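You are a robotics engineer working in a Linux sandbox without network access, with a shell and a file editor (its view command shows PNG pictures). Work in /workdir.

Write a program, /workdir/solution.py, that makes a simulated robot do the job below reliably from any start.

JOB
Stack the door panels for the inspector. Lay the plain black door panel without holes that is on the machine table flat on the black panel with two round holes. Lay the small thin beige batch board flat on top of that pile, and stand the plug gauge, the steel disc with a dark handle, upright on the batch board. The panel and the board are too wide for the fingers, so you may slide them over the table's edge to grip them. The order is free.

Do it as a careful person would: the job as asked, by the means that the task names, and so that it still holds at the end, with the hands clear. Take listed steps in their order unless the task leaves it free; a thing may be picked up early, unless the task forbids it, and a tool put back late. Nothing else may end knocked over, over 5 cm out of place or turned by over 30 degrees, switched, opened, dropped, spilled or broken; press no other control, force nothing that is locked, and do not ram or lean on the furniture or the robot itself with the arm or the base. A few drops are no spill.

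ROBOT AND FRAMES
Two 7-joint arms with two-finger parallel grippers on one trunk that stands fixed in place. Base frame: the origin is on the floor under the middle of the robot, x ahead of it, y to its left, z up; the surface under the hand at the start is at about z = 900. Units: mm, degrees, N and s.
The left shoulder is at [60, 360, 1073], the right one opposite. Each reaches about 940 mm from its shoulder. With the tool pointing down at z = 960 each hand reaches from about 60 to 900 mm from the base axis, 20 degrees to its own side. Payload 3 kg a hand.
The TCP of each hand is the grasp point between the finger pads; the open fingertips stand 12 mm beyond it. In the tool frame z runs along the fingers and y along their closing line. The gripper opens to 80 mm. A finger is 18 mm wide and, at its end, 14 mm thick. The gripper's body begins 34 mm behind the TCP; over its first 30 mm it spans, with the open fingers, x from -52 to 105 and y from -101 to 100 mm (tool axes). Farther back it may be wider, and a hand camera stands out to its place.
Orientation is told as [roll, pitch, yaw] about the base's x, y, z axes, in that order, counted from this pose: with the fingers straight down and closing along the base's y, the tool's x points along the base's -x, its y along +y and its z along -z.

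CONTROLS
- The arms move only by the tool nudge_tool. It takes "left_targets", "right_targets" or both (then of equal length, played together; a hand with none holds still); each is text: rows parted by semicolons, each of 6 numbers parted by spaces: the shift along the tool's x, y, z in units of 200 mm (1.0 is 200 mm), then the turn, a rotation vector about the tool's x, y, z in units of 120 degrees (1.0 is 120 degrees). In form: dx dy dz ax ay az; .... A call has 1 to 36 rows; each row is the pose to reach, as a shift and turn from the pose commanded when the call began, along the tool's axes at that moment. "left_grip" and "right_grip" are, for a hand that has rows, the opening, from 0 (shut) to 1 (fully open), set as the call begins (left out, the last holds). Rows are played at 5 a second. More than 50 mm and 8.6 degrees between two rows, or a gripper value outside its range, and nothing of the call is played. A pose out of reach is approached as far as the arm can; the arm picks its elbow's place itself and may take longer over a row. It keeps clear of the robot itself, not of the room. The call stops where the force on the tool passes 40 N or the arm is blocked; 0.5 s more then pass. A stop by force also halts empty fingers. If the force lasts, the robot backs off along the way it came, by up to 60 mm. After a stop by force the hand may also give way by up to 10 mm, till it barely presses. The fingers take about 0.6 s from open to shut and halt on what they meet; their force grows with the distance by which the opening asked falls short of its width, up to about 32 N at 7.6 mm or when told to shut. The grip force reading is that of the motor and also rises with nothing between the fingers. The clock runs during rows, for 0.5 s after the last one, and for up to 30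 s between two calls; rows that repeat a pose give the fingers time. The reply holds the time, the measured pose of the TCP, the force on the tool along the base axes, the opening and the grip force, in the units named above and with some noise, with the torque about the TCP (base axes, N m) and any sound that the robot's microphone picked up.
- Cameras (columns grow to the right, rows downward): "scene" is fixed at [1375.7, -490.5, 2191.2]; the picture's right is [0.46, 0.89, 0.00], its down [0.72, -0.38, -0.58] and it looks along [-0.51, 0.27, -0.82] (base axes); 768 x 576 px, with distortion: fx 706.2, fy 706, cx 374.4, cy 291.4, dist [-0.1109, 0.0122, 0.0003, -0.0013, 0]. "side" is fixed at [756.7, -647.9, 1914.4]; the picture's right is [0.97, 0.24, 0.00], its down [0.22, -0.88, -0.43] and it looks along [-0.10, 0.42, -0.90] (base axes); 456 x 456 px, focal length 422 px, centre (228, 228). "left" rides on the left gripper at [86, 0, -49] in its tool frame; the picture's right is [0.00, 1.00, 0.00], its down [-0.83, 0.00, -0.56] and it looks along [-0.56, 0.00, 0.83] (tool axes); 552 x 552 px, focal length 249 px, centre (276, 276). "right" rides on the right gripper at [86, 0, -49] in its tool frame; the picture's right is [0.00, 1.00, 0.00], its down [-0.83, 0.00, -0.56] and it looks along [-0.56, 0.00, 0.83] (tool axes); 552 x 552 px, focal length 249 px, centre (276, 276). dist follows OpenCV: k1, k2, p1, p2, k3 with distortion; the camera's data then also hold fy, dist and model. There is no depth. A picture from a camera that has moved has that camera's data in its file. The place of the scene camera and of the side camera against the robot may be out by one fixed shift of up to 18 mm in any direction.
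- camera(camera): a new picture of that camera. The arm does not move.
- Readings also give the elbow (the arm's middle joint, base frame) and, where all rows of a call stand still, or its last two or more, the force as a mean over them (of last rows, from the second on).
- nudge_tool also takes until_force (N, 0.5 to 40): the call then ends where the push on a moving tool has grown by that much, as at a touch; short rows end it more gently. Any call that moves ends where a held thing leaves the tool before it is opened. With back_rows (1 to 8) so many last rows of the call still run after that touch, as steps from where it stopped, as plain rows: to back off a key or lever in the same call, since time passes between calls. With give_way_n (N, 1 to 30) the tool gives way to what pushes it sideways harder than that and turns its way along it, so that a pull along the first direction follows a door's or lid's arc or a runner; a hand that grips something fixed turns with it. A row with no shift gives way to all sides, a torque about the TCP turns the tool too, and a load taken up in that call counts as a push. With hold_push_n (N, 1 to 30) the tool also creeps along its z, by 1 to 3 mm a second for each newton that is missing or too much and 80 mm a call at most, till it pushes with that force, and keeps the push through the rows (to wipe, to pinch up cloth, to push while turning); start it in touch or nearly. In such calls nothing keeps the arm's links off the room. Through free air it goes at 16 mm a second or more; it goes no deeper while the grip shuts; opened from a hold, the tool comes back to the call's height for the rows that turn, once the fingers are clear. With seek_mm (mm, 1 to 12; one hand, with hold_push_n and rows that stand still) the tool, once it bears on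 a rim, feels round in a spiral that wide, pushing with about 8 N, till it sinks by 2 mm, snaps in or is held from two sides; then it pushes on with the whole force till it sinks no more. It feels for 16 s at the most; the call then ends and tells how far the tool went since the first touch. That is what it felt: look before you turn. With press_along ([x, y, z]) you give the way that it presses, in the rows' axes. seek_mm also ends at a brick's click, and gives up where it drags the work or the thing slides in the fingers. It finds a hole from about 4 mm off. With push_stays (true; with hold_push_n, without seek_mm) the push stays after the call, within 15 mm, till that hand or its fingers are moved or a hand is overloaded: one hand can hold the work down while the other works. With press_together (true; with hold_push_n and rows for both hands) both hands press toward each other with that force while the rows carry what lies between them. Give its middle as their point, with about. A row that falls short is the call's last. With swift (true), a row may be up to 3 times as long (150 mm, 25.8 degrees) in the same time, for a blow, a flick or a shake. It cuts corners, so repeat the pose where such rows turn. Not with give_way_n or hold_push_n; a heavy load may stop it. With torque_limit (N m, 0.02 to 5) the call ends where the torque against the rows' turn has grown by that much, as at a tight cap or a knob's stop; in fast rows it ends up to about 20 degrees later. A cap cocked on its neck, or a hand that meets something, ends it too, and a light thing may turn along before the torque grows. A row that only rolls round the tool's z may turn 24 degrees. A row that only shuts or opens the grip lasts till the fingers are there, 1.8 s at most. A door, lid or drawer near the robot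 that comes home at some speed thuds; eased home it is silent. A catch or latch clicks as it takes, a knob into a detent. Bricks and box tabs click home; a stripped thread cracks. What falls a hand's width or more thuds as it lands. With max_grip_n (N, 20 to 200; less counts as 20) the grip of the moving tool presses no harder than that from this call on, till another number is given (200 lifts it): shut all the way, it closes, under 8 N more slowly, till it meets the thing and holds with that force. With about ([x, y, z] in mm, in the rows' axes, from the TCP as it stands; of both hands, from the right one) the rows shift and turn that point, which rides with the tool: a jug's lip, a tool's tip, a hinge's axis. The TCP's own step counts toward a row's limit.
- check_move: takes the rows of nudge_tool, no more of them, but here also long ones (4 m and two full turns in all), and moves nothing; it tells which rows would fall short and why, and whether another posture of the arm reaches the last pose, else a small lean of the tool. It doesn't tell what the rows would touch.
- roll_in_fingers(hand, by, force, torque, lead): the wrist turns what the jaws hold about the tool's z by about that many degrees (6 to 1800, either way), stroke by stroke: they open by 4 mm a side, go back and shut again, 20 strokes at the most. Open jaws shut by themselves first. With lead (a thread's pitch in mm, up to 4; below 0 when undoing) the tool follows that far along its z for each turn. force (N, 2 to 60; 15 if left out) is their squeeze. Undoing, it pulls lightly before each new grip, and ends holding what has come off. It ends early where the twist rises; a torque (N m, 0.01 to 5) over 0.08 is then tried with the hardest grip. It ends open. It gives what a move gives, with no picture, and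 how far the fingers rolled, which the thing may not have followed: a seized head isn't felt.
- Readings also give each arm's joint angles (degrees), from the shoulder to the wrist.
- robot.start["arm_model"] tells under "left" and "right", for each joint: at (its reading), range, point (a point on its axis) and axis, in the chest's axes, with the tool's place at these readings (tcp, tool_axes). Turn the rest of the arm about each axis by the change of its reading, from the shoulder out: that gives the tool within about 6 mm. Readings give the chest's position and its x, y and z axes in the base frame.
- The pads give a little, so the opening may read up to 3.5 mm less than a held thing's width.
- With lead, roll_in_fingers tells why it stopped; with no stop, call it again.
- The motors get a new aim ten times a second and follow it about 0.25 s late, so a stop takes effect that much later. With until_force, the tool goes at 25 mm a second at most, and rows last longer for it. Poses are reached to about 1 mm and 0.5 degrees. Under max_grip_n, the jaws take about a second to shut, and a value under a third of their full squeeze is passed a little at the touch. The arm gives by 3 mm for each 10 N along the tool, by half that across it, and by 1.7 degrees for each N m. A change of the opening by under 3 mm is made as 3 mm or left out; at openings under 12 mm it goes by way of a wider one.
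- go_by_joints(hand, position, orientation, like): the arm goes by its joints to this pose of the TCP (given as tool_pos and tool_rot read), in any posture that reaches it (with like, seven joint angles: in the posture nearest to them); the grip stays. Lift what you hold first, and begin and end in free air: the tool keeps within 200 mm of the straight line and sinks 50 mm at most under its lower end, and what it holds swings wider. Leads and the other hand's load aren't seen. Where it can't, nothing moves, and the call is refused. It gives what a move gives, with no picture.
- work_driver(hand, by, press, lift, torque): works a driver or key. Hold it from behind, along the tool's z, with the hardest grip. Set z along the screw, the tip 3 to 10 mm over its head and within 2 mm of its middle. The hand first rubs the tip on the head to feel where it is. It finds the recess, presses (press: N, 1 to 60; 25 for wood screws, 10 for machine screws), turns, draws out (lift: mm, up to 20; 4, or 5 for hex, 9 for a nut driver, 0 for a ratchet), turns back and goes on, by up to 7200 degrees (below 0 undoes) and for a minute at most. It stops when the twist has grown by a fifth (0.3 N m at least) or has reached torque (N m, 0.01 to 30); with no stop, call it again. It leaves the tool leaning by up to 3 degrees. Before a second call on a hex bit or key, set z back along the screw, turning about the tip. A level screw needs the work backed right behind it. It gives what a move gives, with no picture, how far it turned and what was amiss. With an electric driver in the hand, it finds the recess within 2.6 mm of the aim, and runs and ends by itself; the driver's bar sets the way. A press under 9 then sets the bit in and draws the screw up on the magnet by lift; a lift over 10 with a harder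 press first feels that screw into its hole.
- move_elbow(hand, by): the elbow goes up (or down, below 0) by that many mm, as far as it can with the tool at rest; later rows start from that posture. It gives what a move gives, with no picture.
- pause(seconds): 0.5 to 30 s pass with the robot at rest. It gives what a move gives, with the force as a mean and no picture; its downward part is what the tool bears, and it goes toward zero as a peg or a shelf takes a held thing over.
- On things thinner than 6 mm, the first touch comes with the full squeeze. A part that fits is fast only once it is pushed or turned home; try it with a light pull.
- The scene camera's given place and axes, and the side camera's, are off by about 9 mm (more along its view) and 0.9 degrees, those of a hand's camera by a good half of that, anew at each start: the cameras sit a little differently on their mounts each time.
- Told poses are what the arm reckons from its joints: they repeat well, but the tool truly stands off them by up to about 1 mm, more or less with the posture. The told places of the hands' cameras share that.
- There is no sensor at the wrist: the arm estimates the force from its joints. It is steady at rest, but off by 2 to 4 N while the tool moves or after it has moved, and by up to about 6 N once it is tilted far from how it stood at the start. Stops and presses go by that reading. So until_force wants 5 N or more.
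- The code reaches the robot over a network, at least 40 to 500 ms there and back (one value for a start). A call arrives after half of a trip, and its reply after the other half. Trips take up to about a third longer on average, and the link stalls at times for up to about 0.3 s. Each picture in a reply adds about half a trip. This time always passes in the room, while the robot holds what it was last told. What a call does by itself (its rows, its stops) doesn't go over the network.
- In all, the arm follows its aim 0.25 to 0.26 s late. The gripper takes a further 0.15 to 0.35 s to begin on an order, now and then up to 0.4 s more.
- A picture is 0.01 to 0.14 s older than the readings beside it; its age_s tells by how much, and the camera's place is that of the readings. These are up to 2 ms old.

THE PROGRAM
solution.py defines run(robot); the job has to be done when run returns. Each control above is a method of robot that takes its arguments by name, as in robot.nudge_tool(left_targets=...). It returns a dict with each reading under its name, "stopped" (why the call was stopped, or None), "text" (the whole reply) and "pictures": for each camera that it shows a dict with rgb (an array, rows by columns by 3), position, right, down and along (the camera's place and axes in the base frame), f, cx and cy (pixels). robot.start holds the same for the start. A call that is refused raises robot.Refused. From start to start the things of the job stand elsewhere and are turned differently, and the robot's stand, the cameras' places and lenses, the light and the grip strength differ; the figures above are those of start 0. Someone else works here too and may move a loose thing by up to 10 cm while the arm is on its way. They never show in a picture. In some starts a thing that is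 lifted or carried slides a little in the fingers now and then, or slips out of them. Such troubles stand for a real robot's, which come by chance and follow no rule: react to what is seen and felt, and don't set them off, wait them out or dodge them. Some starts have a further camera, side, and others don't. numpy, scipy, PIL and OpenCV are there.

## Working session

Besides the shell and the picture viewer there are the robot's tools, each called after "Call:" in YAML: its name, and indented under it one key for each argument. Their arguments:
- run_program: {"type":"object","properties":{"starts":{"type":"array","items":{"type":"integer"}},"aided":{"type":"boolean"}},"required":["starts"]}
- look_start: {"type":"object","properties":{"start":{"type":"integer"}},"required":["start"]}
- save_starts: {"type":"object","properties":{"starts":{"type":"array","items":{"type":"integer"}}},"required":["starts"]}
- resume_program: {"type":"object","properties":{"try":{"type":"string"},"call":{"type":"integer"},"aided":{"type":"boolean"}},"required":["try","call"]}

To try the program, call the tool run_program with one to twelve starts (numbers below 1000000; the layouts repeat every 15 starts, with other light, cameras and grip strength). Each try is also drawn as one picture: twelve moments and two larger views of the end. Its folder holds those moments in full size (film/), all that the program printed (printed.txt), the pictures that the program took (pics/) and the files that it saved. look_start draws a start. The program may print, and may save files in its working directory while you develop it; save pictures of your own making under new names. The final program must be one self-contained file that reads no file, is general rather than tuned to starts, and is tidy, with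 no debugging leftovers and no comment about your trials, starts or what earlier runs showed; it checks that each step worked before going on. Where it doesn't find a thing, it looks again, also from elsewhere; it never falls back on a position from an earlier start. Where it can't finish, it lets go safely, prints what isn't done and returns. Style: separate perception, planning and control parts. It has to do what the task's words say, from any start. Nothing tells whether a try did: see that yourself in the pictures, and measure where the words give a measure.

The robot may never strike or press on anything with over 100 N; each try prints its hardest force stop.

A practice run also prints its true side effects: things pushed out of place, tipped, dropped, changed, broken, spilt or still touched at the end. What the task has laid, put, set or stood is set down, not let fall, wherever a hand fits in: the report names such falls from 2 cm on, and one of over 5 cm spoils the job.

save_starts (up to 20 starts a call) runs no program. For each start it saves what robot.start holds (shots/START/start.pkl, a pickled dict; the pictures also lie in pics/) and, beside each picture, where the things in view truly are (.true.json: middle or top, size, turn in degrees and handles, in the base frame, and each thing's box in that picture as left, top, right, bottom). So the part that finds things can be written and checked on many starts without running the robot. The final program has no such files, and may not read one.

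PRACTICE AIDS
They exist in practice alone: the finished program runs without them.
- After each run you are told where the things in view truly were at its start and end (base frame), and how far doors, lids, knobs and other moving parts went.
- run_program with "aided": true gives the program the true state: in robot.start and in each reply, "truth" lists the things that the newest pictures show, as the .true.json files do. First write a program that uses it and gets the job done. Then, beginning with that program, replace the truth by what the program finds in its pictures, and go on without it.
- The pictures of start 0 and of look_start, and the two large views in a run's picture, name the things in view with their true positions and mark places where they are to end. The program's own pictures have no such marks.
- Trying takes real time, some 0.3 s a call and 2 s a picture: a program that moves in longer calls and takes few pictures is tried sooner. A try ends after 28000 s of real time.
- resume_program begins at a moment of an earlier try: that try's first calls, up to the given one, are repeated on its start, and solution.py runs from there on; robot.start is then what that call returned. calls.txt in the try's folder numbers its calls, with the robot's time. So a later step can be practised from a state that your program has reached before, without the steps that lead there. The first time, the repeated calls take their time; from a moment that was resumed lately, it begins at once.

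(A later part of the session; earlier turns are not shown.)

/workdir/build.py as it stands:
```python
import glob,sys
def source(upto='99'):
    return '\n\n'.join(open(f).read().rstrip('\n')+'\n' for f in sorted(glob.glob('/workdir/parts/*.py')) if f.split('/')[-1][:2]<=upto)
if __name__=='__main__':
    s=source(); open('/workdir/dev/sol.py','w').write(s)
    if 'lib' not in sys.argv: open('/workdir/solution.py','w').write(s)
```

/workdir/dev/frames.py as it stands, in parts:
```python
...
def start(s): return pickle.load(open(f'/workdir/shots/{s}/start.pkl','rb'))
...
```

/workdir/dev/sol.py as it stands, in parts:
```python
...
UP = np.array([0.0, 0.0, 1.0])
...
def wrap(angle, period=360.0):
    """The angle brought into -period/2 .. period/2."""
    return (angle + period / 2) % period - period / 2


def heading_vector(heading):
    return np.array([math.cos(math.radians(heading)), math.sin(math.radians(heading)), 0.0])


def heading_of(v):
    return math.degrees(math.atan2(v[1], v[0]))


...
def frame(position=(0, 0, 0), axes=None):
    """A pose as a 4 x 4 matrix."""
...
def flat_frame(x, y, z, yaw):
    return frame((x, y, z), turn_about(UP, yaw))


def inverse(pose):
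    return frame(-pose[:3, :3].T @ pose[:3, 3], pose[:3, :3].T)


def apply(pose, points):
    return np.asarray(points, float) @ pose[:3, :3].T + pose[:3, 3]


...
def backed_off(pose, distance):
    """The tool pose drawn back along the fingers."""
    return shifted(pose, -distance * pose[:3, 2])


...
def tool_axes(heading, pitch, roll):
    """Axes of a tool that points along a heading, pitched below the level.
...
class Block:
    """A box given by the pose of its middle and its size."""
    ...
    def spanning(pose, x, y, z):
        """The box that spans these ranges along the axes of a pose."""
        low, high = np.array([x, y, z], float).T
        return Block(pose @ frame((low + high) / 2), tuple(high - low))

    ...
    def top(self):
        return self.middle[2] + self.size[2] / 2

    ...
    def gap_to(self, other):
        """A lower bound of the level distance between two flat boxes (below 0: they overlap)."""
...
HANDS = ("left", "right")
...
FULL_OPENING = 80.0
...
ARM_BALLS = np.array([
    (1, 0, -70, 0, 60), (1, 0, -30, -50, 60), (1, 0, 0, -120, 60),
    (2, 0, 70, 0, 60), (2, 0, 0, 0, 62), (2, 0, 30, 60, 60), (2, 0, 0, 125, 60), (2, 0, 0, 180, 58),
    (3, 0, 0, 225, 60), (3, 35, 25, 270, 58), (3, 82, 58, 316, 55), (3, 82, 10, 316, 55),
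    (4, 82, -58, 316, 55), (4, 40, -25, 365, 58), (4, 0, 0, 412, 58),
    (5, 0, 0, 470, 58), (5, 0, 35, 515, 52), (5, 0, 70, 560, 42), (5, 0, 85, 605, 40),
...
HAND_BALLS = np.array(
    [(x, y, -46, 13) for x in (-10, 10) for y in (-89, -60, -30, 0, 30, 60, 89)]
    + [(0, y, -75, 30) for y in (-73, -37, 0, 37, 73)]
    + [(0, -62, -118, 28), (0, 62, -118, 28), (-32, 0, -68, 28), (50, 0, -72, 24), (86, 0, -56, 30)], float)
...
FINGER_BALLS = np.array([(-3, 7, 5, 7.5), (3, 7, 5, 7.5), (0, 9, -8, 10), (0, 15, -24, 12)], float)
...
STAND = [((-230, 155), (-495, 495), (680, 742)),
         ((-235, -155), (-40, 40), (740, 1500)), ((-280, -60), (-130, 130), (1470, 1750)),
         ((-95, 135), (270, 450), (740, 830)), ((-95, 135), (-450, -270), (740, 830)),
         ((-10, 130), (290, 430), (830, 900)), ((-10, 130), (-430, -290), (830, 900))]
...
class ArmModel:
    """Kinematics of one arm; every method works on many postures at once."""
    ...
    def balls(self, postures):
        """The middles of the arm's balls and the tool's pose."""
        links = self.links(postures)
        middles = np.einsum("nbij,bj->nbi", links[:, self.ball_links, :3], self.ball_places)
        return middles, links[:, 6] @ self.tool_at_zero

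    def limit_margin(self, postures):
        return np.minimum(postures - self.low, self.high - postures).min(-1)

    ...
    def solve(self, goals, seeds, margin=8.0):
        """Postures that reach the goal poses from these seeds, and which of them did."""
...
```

```bash
cd /workdir
cat > parts/30_workplace.py <<'E'
# ======================================================================================
# Model of the workplace and the things
# ======================================================================================

PANEL_SIZE = (360.0, 225.0, 18.0)
PANEL_RECESS = 2.4          # the field inside a panel's frame lies this much lower
BOARD_SIZE = (140.0, 90.0, 6.0)
GAUGE_SIZE = (35.0, 35.0, 77.0)

# The machine frame has its origin on the table's front edge, in front of the nearer boring
# head; x points into the table, y along the edge and z up from the table top.
# Parts: ranges of x, y and z, and a radius by which the part is rounded out.
MACHINE_PARTS = {
    "table": ((-4, 1100), (-2100, 655), (-900, 0), 1),
    "cupboard handles": ((-45, 0), (-1000, 0), (-900, -260), 10),
    "fence": ((343, 373), (-113, 252), (0, 22), 6),
    "offcuts": ((150, 400), (297, 640), (0, 22), 4),
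    "hinge tray": ((258, 560), (-1290, -1083), (0, 70), 10),
    "near bit": ((144, 144), (0, 0), (207, 260), 30),
    "far bit": ((144, 144), (244, 244), (207, 260), 30),
    "near head": ((144, 144), (0, 0), (252, 1000), 57),
    "far head": ((144, 144), (244, 244), (252, 1000), 57),
    "depth stops": ((80, 150), (-25, 270), (385, 1000), 12),
    "head carriers": ((180, 340), (-95, 340), (430, 1000), 15),
    "carrier arms": ((340, 1100), (-70, 315), (310, 1000), 15),
    "control box": ((556, 700), (-885, -355), (132, 345), 8),
    "controls": ((534, 560), (-870, -390), (163, 300), 10),
    "stop button": ((515, 560), (-860, -797), (160, 222), 10),
    "air valve": ((515, 700), (-1220, -890), (130, 300), 12),
    "gantry": ((650, 1100), (-2100, 655), (0, 330), 10),
    "trolley": ((-1000, -130), (425, 1500), (-900, -172), 20),
    "trolley load": ((-620, -235), (745, 1500), (-180, 400), 20),
}


@dataclass(frozen=True)
class Layout:
    """Where the machine and the four things of the job are; None for what is not known."""
    machine: np.ndarray = None
    bored: Block = None
    plain: Block = None
    board: Block = None
    gauge: Block = None

    def things(self):
        named = {name: getattr(self, name) for name in ("bored", "plain", "board", "gauge")}
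        return {name: thing for name, thing in named.items() if thing is not None}

    @property
    def table_height(self):
        return self.machine[2, 3]

    @property
    def inward(self):
        """The heading that leads from the table's edge straight into the table."""
        return heading_of(self.machine[:3, 0])

    def depth_of(self, points):
        """How far points lie inside the table's front edge."""
        return apply(inverse(self.machine), points)[..., 0]

    def part(self, name):
        return Block.spanning(self.machine, *MACHINE_PARTS[name][:3])


def ball_grid(size, spacing):
    """Balls that stand for a flat thing or a post of this size: place and radius."""
    radius = min(size) / 2
    lines = [np.linspace(radius - s / 2, s / 2 - radius, math.ceil((s - 2 * radius) / spacing) + 1)
             for s in size]
    return np.array([(*place, radius) for place in itertools.product(*lines)])


class Obstacles:
    """Rounded boxes, and how far balls are from them."""

    def __init__(self, blocks_and_radii):
        blocks, radii = zip(*blocks_and_radii)
        inverses = np.array([inverse(block.pose) for block in blocks], np.float32)
        self.turns = inverses[:, :3, :3].transpose(2, 1, 0).reshape(3, -1)
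        self.shifts = inverses[:, :3, 3].T.reshape(-1)
        self.halves = (np.array([block.size for block in blocks], np.float32) / 2).T.reshape(-1)
        self.radii = np.array(radii, np.float32)

    def clearance(self, middles, radii):
        """The least gap between the boxes and each set of balls (sets x balls x 3)."""
        count = len(self.radii)
        beyond = np.abs(middles.astype(np.float32).reshape(-1, 3) @ self.turns + self.shifts) - self.halves
        np.maximum(beyond, 0, out=beyond)
        beyond *= beyond
        gaps = np.sqrt(beyond[:, :count] + beyond[:, count:2 * count] + beyond[:, 2 * count:]) - self.radii
        return (gaps.min(1).reshape(middles.shape[:2]) - radii).min(1)


def ball_gaps(middles, radii, other_middles, other_radii):
    """The gaps between two sets of balls, for many postures."""
    middles, other_middles = middles.astype(np.float32), other_middles.astype(np.float32)
    squares = ((middles ** 2).sum(-1)[..., :, None] + (other_middles ** 2).sum(-1)[..., None, :]
               - 2 * middles @ np.swapaxes(other_middles, -1, -2))
    return np.sqrt(np.maximum(squares, 0)) - (radii[:, None] + other_radii).astype(np.float32)


def tool_balls(tools, balls):
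    """The middles of balls that ride on the tool, for many tool poses."""
    return balls[:, :3] @ tools[:, :3, :3].transpose(0, 2, 1) + tools[:, None, :3, 3]


def finger_balls(opening):
    one = FINGER_BALLS + (0, opening / 2, 0, 0)
    return np.concatenate([one, one * (1, -1, 1, 1)])


class Space:
    """The room that one arm moves in: tells how much clearance its postures have."""

    ARM_MARGIN = 12.0           # kept beyond the arm's balls
    JOINT_MARGIN = 5.0          # degrees kept from the joints' ends

    def __init__(self, model, layout, other_arm=None):
        """other_arm is the other arm's model and posture."""
        self.model, self.layout = model, layout
        self.stand = Obstacles([(Block.spanning(np.eye(4), *ranges), 10) for ranges in STAND])
        self._obstacles = {}
        links = ARM_BALLS[:, 0]
        self._near, self._far = links <= 2, links >= 5
        self._upper_arm = links <= 4
        self.other = None
        if other_arm is not None:
            middles, tools = other_arm[0].balls(np.array([other_arm[1]], float))
            riders = np.concatenate([HAND_BALLS, finger_balls(FULL_OPENING)])
            self.other = (np.concatenate([middles, tool_balls(tools, riders)], axis=1),
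                          np.concatenate([ARM_BALLS[:, 4], riders[:, 3]]) + 20)

    def obstacles(self, leave_out=()):
        if leave_out not in self._obstacles:
            parts = [(self.layout.part(name), MACHINE_PARTS[name][3]) for name in MACHINE_PARTS
                     if name not in leave_out]
            things = [(thing, 12 if name == "gauge" else 1) for name, thing in self.layout.things().items()
                      if name not in leave_out]
            self._obstacles[leave_out] = Obstacles(parts + things)
        return self._obstacles[leave_out]

    def hand_clearance(self, tools, opening=FULL_OPENING, touching=(), load=None):
        """The clearance of the hand alone. The fingers and the load may meet what is named in touching."""
        free = self.obstacles(tuple(name for name in touching if name == "palm")).clearance(
            tool_balls(tools, HAND_BALLS), HAND_BALLS[:, 3])
        riders = finger_balls(opening) if load is None else np.concatenate([finger_balls(opening), load])
        return np.minimum(free, self.obstacles(tuple(touching)).clearance(tool_balls(tools, riders), riders[:, 3]))

    def arm_clearance(self, postures, load=None):
        """The clearance of the arm from the room, and of arm, hand and load from the robot."""
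        middles, tools = self.model.balls(postures)
        radii = ARM_BALLS[:, 4]
        riders = np.concatenate([HAND_BALLS[::2], finger_balls(FULL_OPENING)[::4]] + ([] if load is None else [load]))
        hand = tool_balls(tools, riders)
        outer = np.concatenate([middles[:, ~self._near], hand], axis=1)
        outer_radii = np.concatenate([radii[~self._near], riders[:, 3]])
        gaps = [self.obstacles().clearance(middles[:, ~self._near], radii[~self._near] + self.ARM_MARGIN),
                self.stand.clearance(outer, outer_radii),
                ball_gaps(middles[:, self._near], radii[self._near],
                          middles[:, self._far][:, 2:], radii[self._far][2:]).min((1, 2)) - 5,
                ball_gaps(middles[:, :18], radii[:18], hand, riders[:, 3]).min((1, 2)) - 10,
                (self.model.limit_margin(postures) - self.JOINT_MARGIN) * 3]
        if self.other is not None:
            gaps.append(ball_gaps(outer, outer_radii, *self.other).min((1, 2)))
        return np.min(gaps, axis=0)
E
cat > dev/truth.py <<'E'
import sys; sys.path.insert(0,'/workdir/dev')
from frames import frame as mframe, things, start
import sol, numpy as np
NAMES={'plain':'door panel','bored':'bored door panel','board':'batch board','gauge':'plug gauge'}
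def block(t): return sol.Block(sol.flat_frame(*t['centre'],t['yaw']),tuple(t['size']))
def layout(s):
    R,o,y,e,v0=mframe(s); T=things(s%15)
    return sol.Layout(sol.frame(o+[0,0,900],R),**{k:block(T[n]) for k,n in NAMES.items()})
def models(s):
    d=start(s); return {h:sol.ArmModel(d['arm_model'][h],sol.frame(d['chest position'])) for h in sol.HANDS}
E
cat > dev/feas.py <<'E'
from truth import *
from sol import *
import time
rng=np.random.default_rng(0)
def best(space,poses,n=24,load=None):
    m=space.model; G=np.repeat(np.array(poses),n,0)
    seeds=rng.uniform(m.low+15,m.high-15,(len(G),7)); seeds[:,3]=rng.uniform(70,160,len(G))
    q,ok=m.solve(G,seeds,margin=12)
    c=np.full(len(G),-99.); c[ok]=space.arm_clearance(q[ok]) if ok.any() else []
    return (c.reshape(-1,n)>5).sum(1)
for s in range(15):
    L=layout(s); M=models(s); t0=time.time(); out=[]
    for h in HANDS:
        sp=Space(M[h],replace(L,plain=None)); 
        line=''
        for dev in(-40,-20,0,20,40):
            vs=np.arange(-300,151,50); cell=''
            for v in vs:
                hd=L.inward+dev; u=-15+66.5*math.cos(math.radians(dev))
                c=apply(L.machine,[u,v,9]); P=Block(flat_frame(*c,hd+90),PANEL_SIZE)
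                if min(P.gap_to(o) for o in(L.bored,L.gauge,L.part('offcuts')))<15: cell+=' '; continue
                g=c-heading_vector(hd)*78.5
                k=sum(min(best(sp,[frame(g,tool_axes(hd,0,r)),backed_off(frame(g,tool_axes(hd,0,r)),60)])) for r in(90,-90))
                cell+='.' if k==0 else str(min(k,9))
            line+='|'+cell
        lay=''
        for hd in sorted((wrap(L.bored.yaw+90-L.inward),wrap(L.bored.yaw-90-L.inward)),key=abs):
            lay+=' %4d:'%hd; hd+=L.inward; A=L.bored.middle+UP*9+heading_vector(hd)*100
            for th in(30,45):
                d=tool_axes(hd,th,90)[:,2]
                g=A-d*191 if th==30 else A-heading_vector(hd)*200+UP*45
                lay+='%2d/%-2d'%tuple(best(sp,[frame(g,tool_axes(hd,th,r)) for r in(90,-90)]))
        print('%2d %s'%(s,h[0]),line,lay)
E
python3 build.py lib; cd dev; time python3 feas.py
```

```text
 0 l |       94 |       29 |       .. |       1.1|       934    12: 8/1012/4  -168: 0/0  0/0 
 0 r |       .. |       .. |       .. |       9..|       11.    12:13/7 18/11 -168: 0/0  0/0 
 1 l |  6655999 |  .1.2446 |    ....2 |     5851.|     89996   -31: 0/0 13/8   149: 0/0  0/0 
 1 r |  99999.. |  9999999 |    99999 |     99999|     .6487   -31: 4/2  1/0   149:16/7 17/6 
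 2 l |    .7999 |     ..69 |    ..... |    ......|     .....    -2: 8/8 11/7   178: 4/11 3/8 
 2 r |    ..... |     .... |    ..... |    ......|     .....    -2:10/1313/14  178: 0/0  0/0 
 3 l |     9699 |      599 |     .325 |     2.1..|      8862    -6:12/1015/13  174: 0/0  0/0 
 3 r |     .... |      9.. |     9999 |     99999|      9689    -6: 0/0  0/0   174:14/1017/8 
 4 l |   979996 |    27524 |    ....3 |    72311.|    999664   -15: 0/0  9/4   165: 0/0  0/0 
 4 r |   999... |    9999. |    99999 |    999999|    .94595   -15: 0/0  0/0   165: 9/7 16/8 
 5 l |  ...7997 |   ....19 |   .....1 |  9.......|   999....    18: 9/1210/7  -162: 0/0  0/0 
 5 r |  ....... |   ...... |   ...... |  9899....|   157726.    18: 8/8  6/11 -162: 0/0  0/0 
 6 l |.....4896 | .......9 |......... |9.........| 994......    90: 0/0  0/0   -90: 1/14 3/13
 6 r |......... | ........ |89....... |7999......| 323448...    90:18/8 11/7   -90:11/10 9/11
 7 l |   748999 |     2574 |    ..142 |     33...|    792628    -6: 0/0  0/0   174: 0/0  0/0 
 7 r |   99.... |     99.. |    99999 |     99989|    697568    -6: 1/0  4/0   174: 0/0  0/0 
 8 l |    87679 |    23427 |   .....2 |    21421.|    999937     2: 0/0  0/0  -178: 0/0  0/0 
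 8 r |    99... |    9999. |   999999 |    979999|    .45596     2: 0/0  0/0  -178:13/7 15/8 
 9 l |    ....9 |     .... |    ..... |     .....|     99...    -6:14/6 13/10  174: 0/0  0/0 
 9 r |    ..... |     .... |    9.... |     99...|     22454    -6:11/9  8/8   174: 0/0  5/1 
10 l |..9999999 | ...69988 | .....399 | .......15| ........3    40:12/1014/13 -140: 1/11 1/16
10 r |......... | ........ | ........ | .........| 4677.....    40:14/5  9/5  -140: 0/0  0/0 
11 l |.......69 |......... |  ....... | 9........| 996......    11: 8/8 13/8  -169: 0/0  0/0 
11 r |......... |......... |  9...... | 9999.....| 746495...    11: 7/11 8/12 -169: 0/0  0/0 
12 l |     9599 |     ..59 |    ..... |     .....|     .....     5: 8/6 10/10 -175: 8/9  6/12
12 r |     .... |     .... |    ..... |     .....|     .....     5: 9/8 11/11 -175:10/0 12/5 
13 l |     .999 |      ..3 |     .... |     .....|      9...    -7:16/11 9/17  173: 0/0  0/0 
13 r |     .... |      ... |     .... |     69...|      2247    -7:19/1420/11  173: 0/0  0/0 
14 l |......... |......... |96....... |7687......|. 9999....    89: 0/0  0/0   -91: 0/7  3/8 
14 r |......... |99....... |99999.... |.999899...|. .484667.    89:14/6 13/3   -91:11/9  8/10
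real	0m13.665s
user	0m13.584s
sys	0m0.138s
```

```bash
cd /workdir; ls -la . parts dev; cat build.py; cat parts/00_head.py parts/10_geometry.py
```

```text
.:
total 48
drwxr-xr-x  9 agent agent 4096 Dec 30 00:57 .
drwxr-xr-x 22 root  root  4096 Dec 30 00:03 ..
-rw-r--r--  1 agent agent  330 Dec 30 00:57 build.py
drwxr-xr-x  3 agent agent 4096 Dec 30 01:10 dev
drwxr-xr-x  2 agent agent 4096 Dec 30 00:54 out
drwxr-xr-x  2 agent agent 4096 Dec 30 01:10 parts
drwxr-xr-x  2 agent agent 4096 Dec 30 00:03 pics
drwxr-xr-x 21 agent agent 4096 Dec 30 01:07 runs
drwxr-xr-x 37 agent agent 4096 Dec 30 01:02 shots
-rw-r--r--  1 agent agent 1270 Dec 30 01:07 solution.py
drwxr-xr-x  3 agent agent 4096 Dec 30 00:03 start0

dev:
total 60
drwxr-xr-x 3 agent agent  4096 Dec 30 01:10 .
drwxr-xr-x 9 agent agent  4096 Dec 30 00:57 ..
drwxr-xr-x 2 agent agent  4096 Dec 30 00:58 __pycache__
-rw-r--r-- 1 agent agent  1673 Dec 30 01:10 feas.py
-rw-r--r-- 1 agent agent  1680 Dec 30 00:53 frames.py
-rw-r--r-- 1 agent agent   834 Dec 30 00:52 kin0.py
-rw-r--r-- 1 agent agent  1117 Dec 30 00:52 null1.py
-rw-r--r-- 1 agent agent  1302 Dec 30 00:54 overlay.py
-rw-r--r-- 1 agent agent 20453 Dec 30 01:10 sol.py
-rw-r--r-- 1 agent agent   577 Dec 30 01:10 truth.py
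-rw-r--r-- 1 agent agent  2746 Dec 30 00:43 xp.py

parts:
total 40
drwxr-xr-x 2 agent agent 4096 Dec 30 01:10 .
drwxr-xr-x 9 agent agent 4096 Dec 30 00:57 ..
-rw-r--r-- 1 agent agent  281 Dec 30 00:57 00_head.py
-rw-r--r-- 1 agent agent 4541 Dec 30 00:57 10_geometry.py
-rw-r--r-- 1 agent agent 7388 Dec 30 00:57 20_robot_model.py
-rw-r--r-- 1 agent agent 8237 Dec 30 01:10 30_workplace.py
import glob,sys
def source(upto='99'):
    return '\n\n'.join(open(f).read().rstrip('\n')+'\n' for f in sorted(glob.glob('/workdir/parts/*.py')) if f.split('/')[-1][:2]<=upto)
if __name__=='__main__':
    s=source(); open('/workdir/dev/sol.py','w').write(s)
    if 'lib' not in sys.argv: open('/workdir/solution.py','w').write(s)
"""Stack two door panels, a batch board and a plug gauge on a boring machine's table."""

import itertools
import math
from dataclasses import dataclass, field, replace

import cv2
import numpy as np
from scipy import ndimage, optimize
from scipy.spatial.transform import Rotation
# ======================================================================================
# Geometry
# ======================================================================================

UP = np.array([0.0, 0.0, 1.0])
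TOOL_DOWN = np.diag([-1.0, 1.0, -1.0])


def unit(v):
    v = np.asarray(v, float)
    return v / np.linalg.norm(v, axis=-1, keepdims=True)


def wrap(angle, period=360.0):
    """The angle brought into -period/2 .. period/2."""
    return (angle + period / 2) % period - period / 2


def heading_vector(heading):
    return np.array([math.cos(math.radians(heading)), math.sin(math.radians(heading)), 0.0])


def heading_of(v):
    return math.degrees(math.atan2(v[1], v[0]))


def turn_about(axis, degrees):
    return Rotation.from_rotvec(unit(axis) * math.radians(degrees)).as_matrix()


def frame(position=(0, 0, 0), axes=None):
    """A pose as a 4 x 4 matrix."""
    pose = np.eye(4)
    pose[:3, 3] = position
    if axes is not None:
        pose[:3, :3] = axes
    return pose


def flat_frame(x, y, z, yaw):
    return frame((x, y, z), turn_about(UP, yaw))


def inverse(pose):
    return frame(-pose[:3, :3].T @ pose[:3, 3], pose[:3, :3].T)


def apply(pose, points):
    return np.asarray(points, float) @ pose[:3, :3].T + pose[:3, 3]


def shifted(pose, by):
    """The pose moved by a vector of the base frame."""
    return frame(pose[:3, 3] + by, pose[:3, :3])


def backed_off(pose, distance):
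    """The tool pose drawn back along the fingers."""
    return shifted(pose, -distance * pose[:3, 2])


def pose_gap(a, b):
    """Distance in mm and angle in degrees between two poses."""
    cosine = (np.trace(a[:3, :3].T @ b[:3, :3]) - 1) / 2
    return np.linalg.norm(a[:3, 3] - b[:3, 3]), math.degrees(math.acos(min(1.0, max(-1.0, cosine))))


def interpolate(start, poses, step=40.0, turn=7.0):
    """Straight ways from start through the poses, cut into short steps (start left out)."""
    steps = []
    for end in poses:
        distance, angle = pose_gap(start, end)
        count = max(1, math.ceil(max(distance / step, angle / turn) - 1e-6))
        shares = np.arange(1, count + 1)[:, None] / count
        twist = Rotation.from_matrix(start[:3, :3].T @ end[:3, :3]).as_rotvec()
        part = np.tile(np.eye(4), (count, 1, 1))
        part[:, :3, :3] = start[:3, :3] @ Rotation.from_rotvec(shares * twist).as_matrix()
        part[:, :3, 3] = start[:3, 3] + shares * (end[:3, 3] - start[:3, 3])
        steps.append(part)
        start = end
    return np.concatenate(steps)


def tool_axes(heading, pitch, roll):
    """Axes of a tool that points along a heading, pitched below the level.

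    With roll 0 the fingers close level and the hand camera is on the underside; with roll
    90 or -90 one finger is above the other.
    """
    ahead = heading_vector(heading)
    z = ahead * math.cos(math.radians(pitch)) - UP * math.sin(math.radians(pitch))
    y = turn_about(z, roll) @ np.cross(UP, ahead)
    return np.column_stack([np.cross(y, z), y, z])


@dataclass(frozen=True)
class Block:
    """A box given by the pose of its middle and its size."""
    pose: np.ndarray
    size: tuple

    @staticmethod
    def spanning(pose, x, y, z):
        """The box that spans these ranges along the axes of a pose."""
        low, high = np.array([x, y, z], float).T
        return Block(pose @ frame((low + high) / 2), tuple(high - low))

    @property
    def middle(self):
        return self.pose[:3, 3]

    @property
    def yaw(self):
        return heading_of(self.pose[:3, 0])

    @property
    def top(self):
        return self.middle[2] + self.size[2] / 2

    def outline(self, grow=0.0):
        """The corners of the top face, counter-clockwise."""
        x, y, z = np.array(self.size) / 2 + [grow, grow, 0]
        return apply(self.pose, [(x, y, z), (-x, y, z), (-x, -y, z), (x, -y, z)])

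    def covers(self, point, margin=0.0):
        """Whether a point lies over or under the box, at least margin inside its outline."""
        local = apply(inverse(self.pose), point)
        return np.all(np.abs(local[..., :2]) <= np.array(self.size[:2]) / 2 - margin, axis=-1)

    def gap_to(self, other):
        """A lower bound of the level distance between two flat boxes (below 0: they overlap)."""
        gaps = []
        for a, b in ((self, other), (other, self)):
            corners = apply(inverse(a.pose), b.outline())[:, :2]
            half = np.array(a.size[:2]) / 2
            gaps += [*(corners.min(0) - half), *(-half - corners.max(0))]
        return max(gaps)
```

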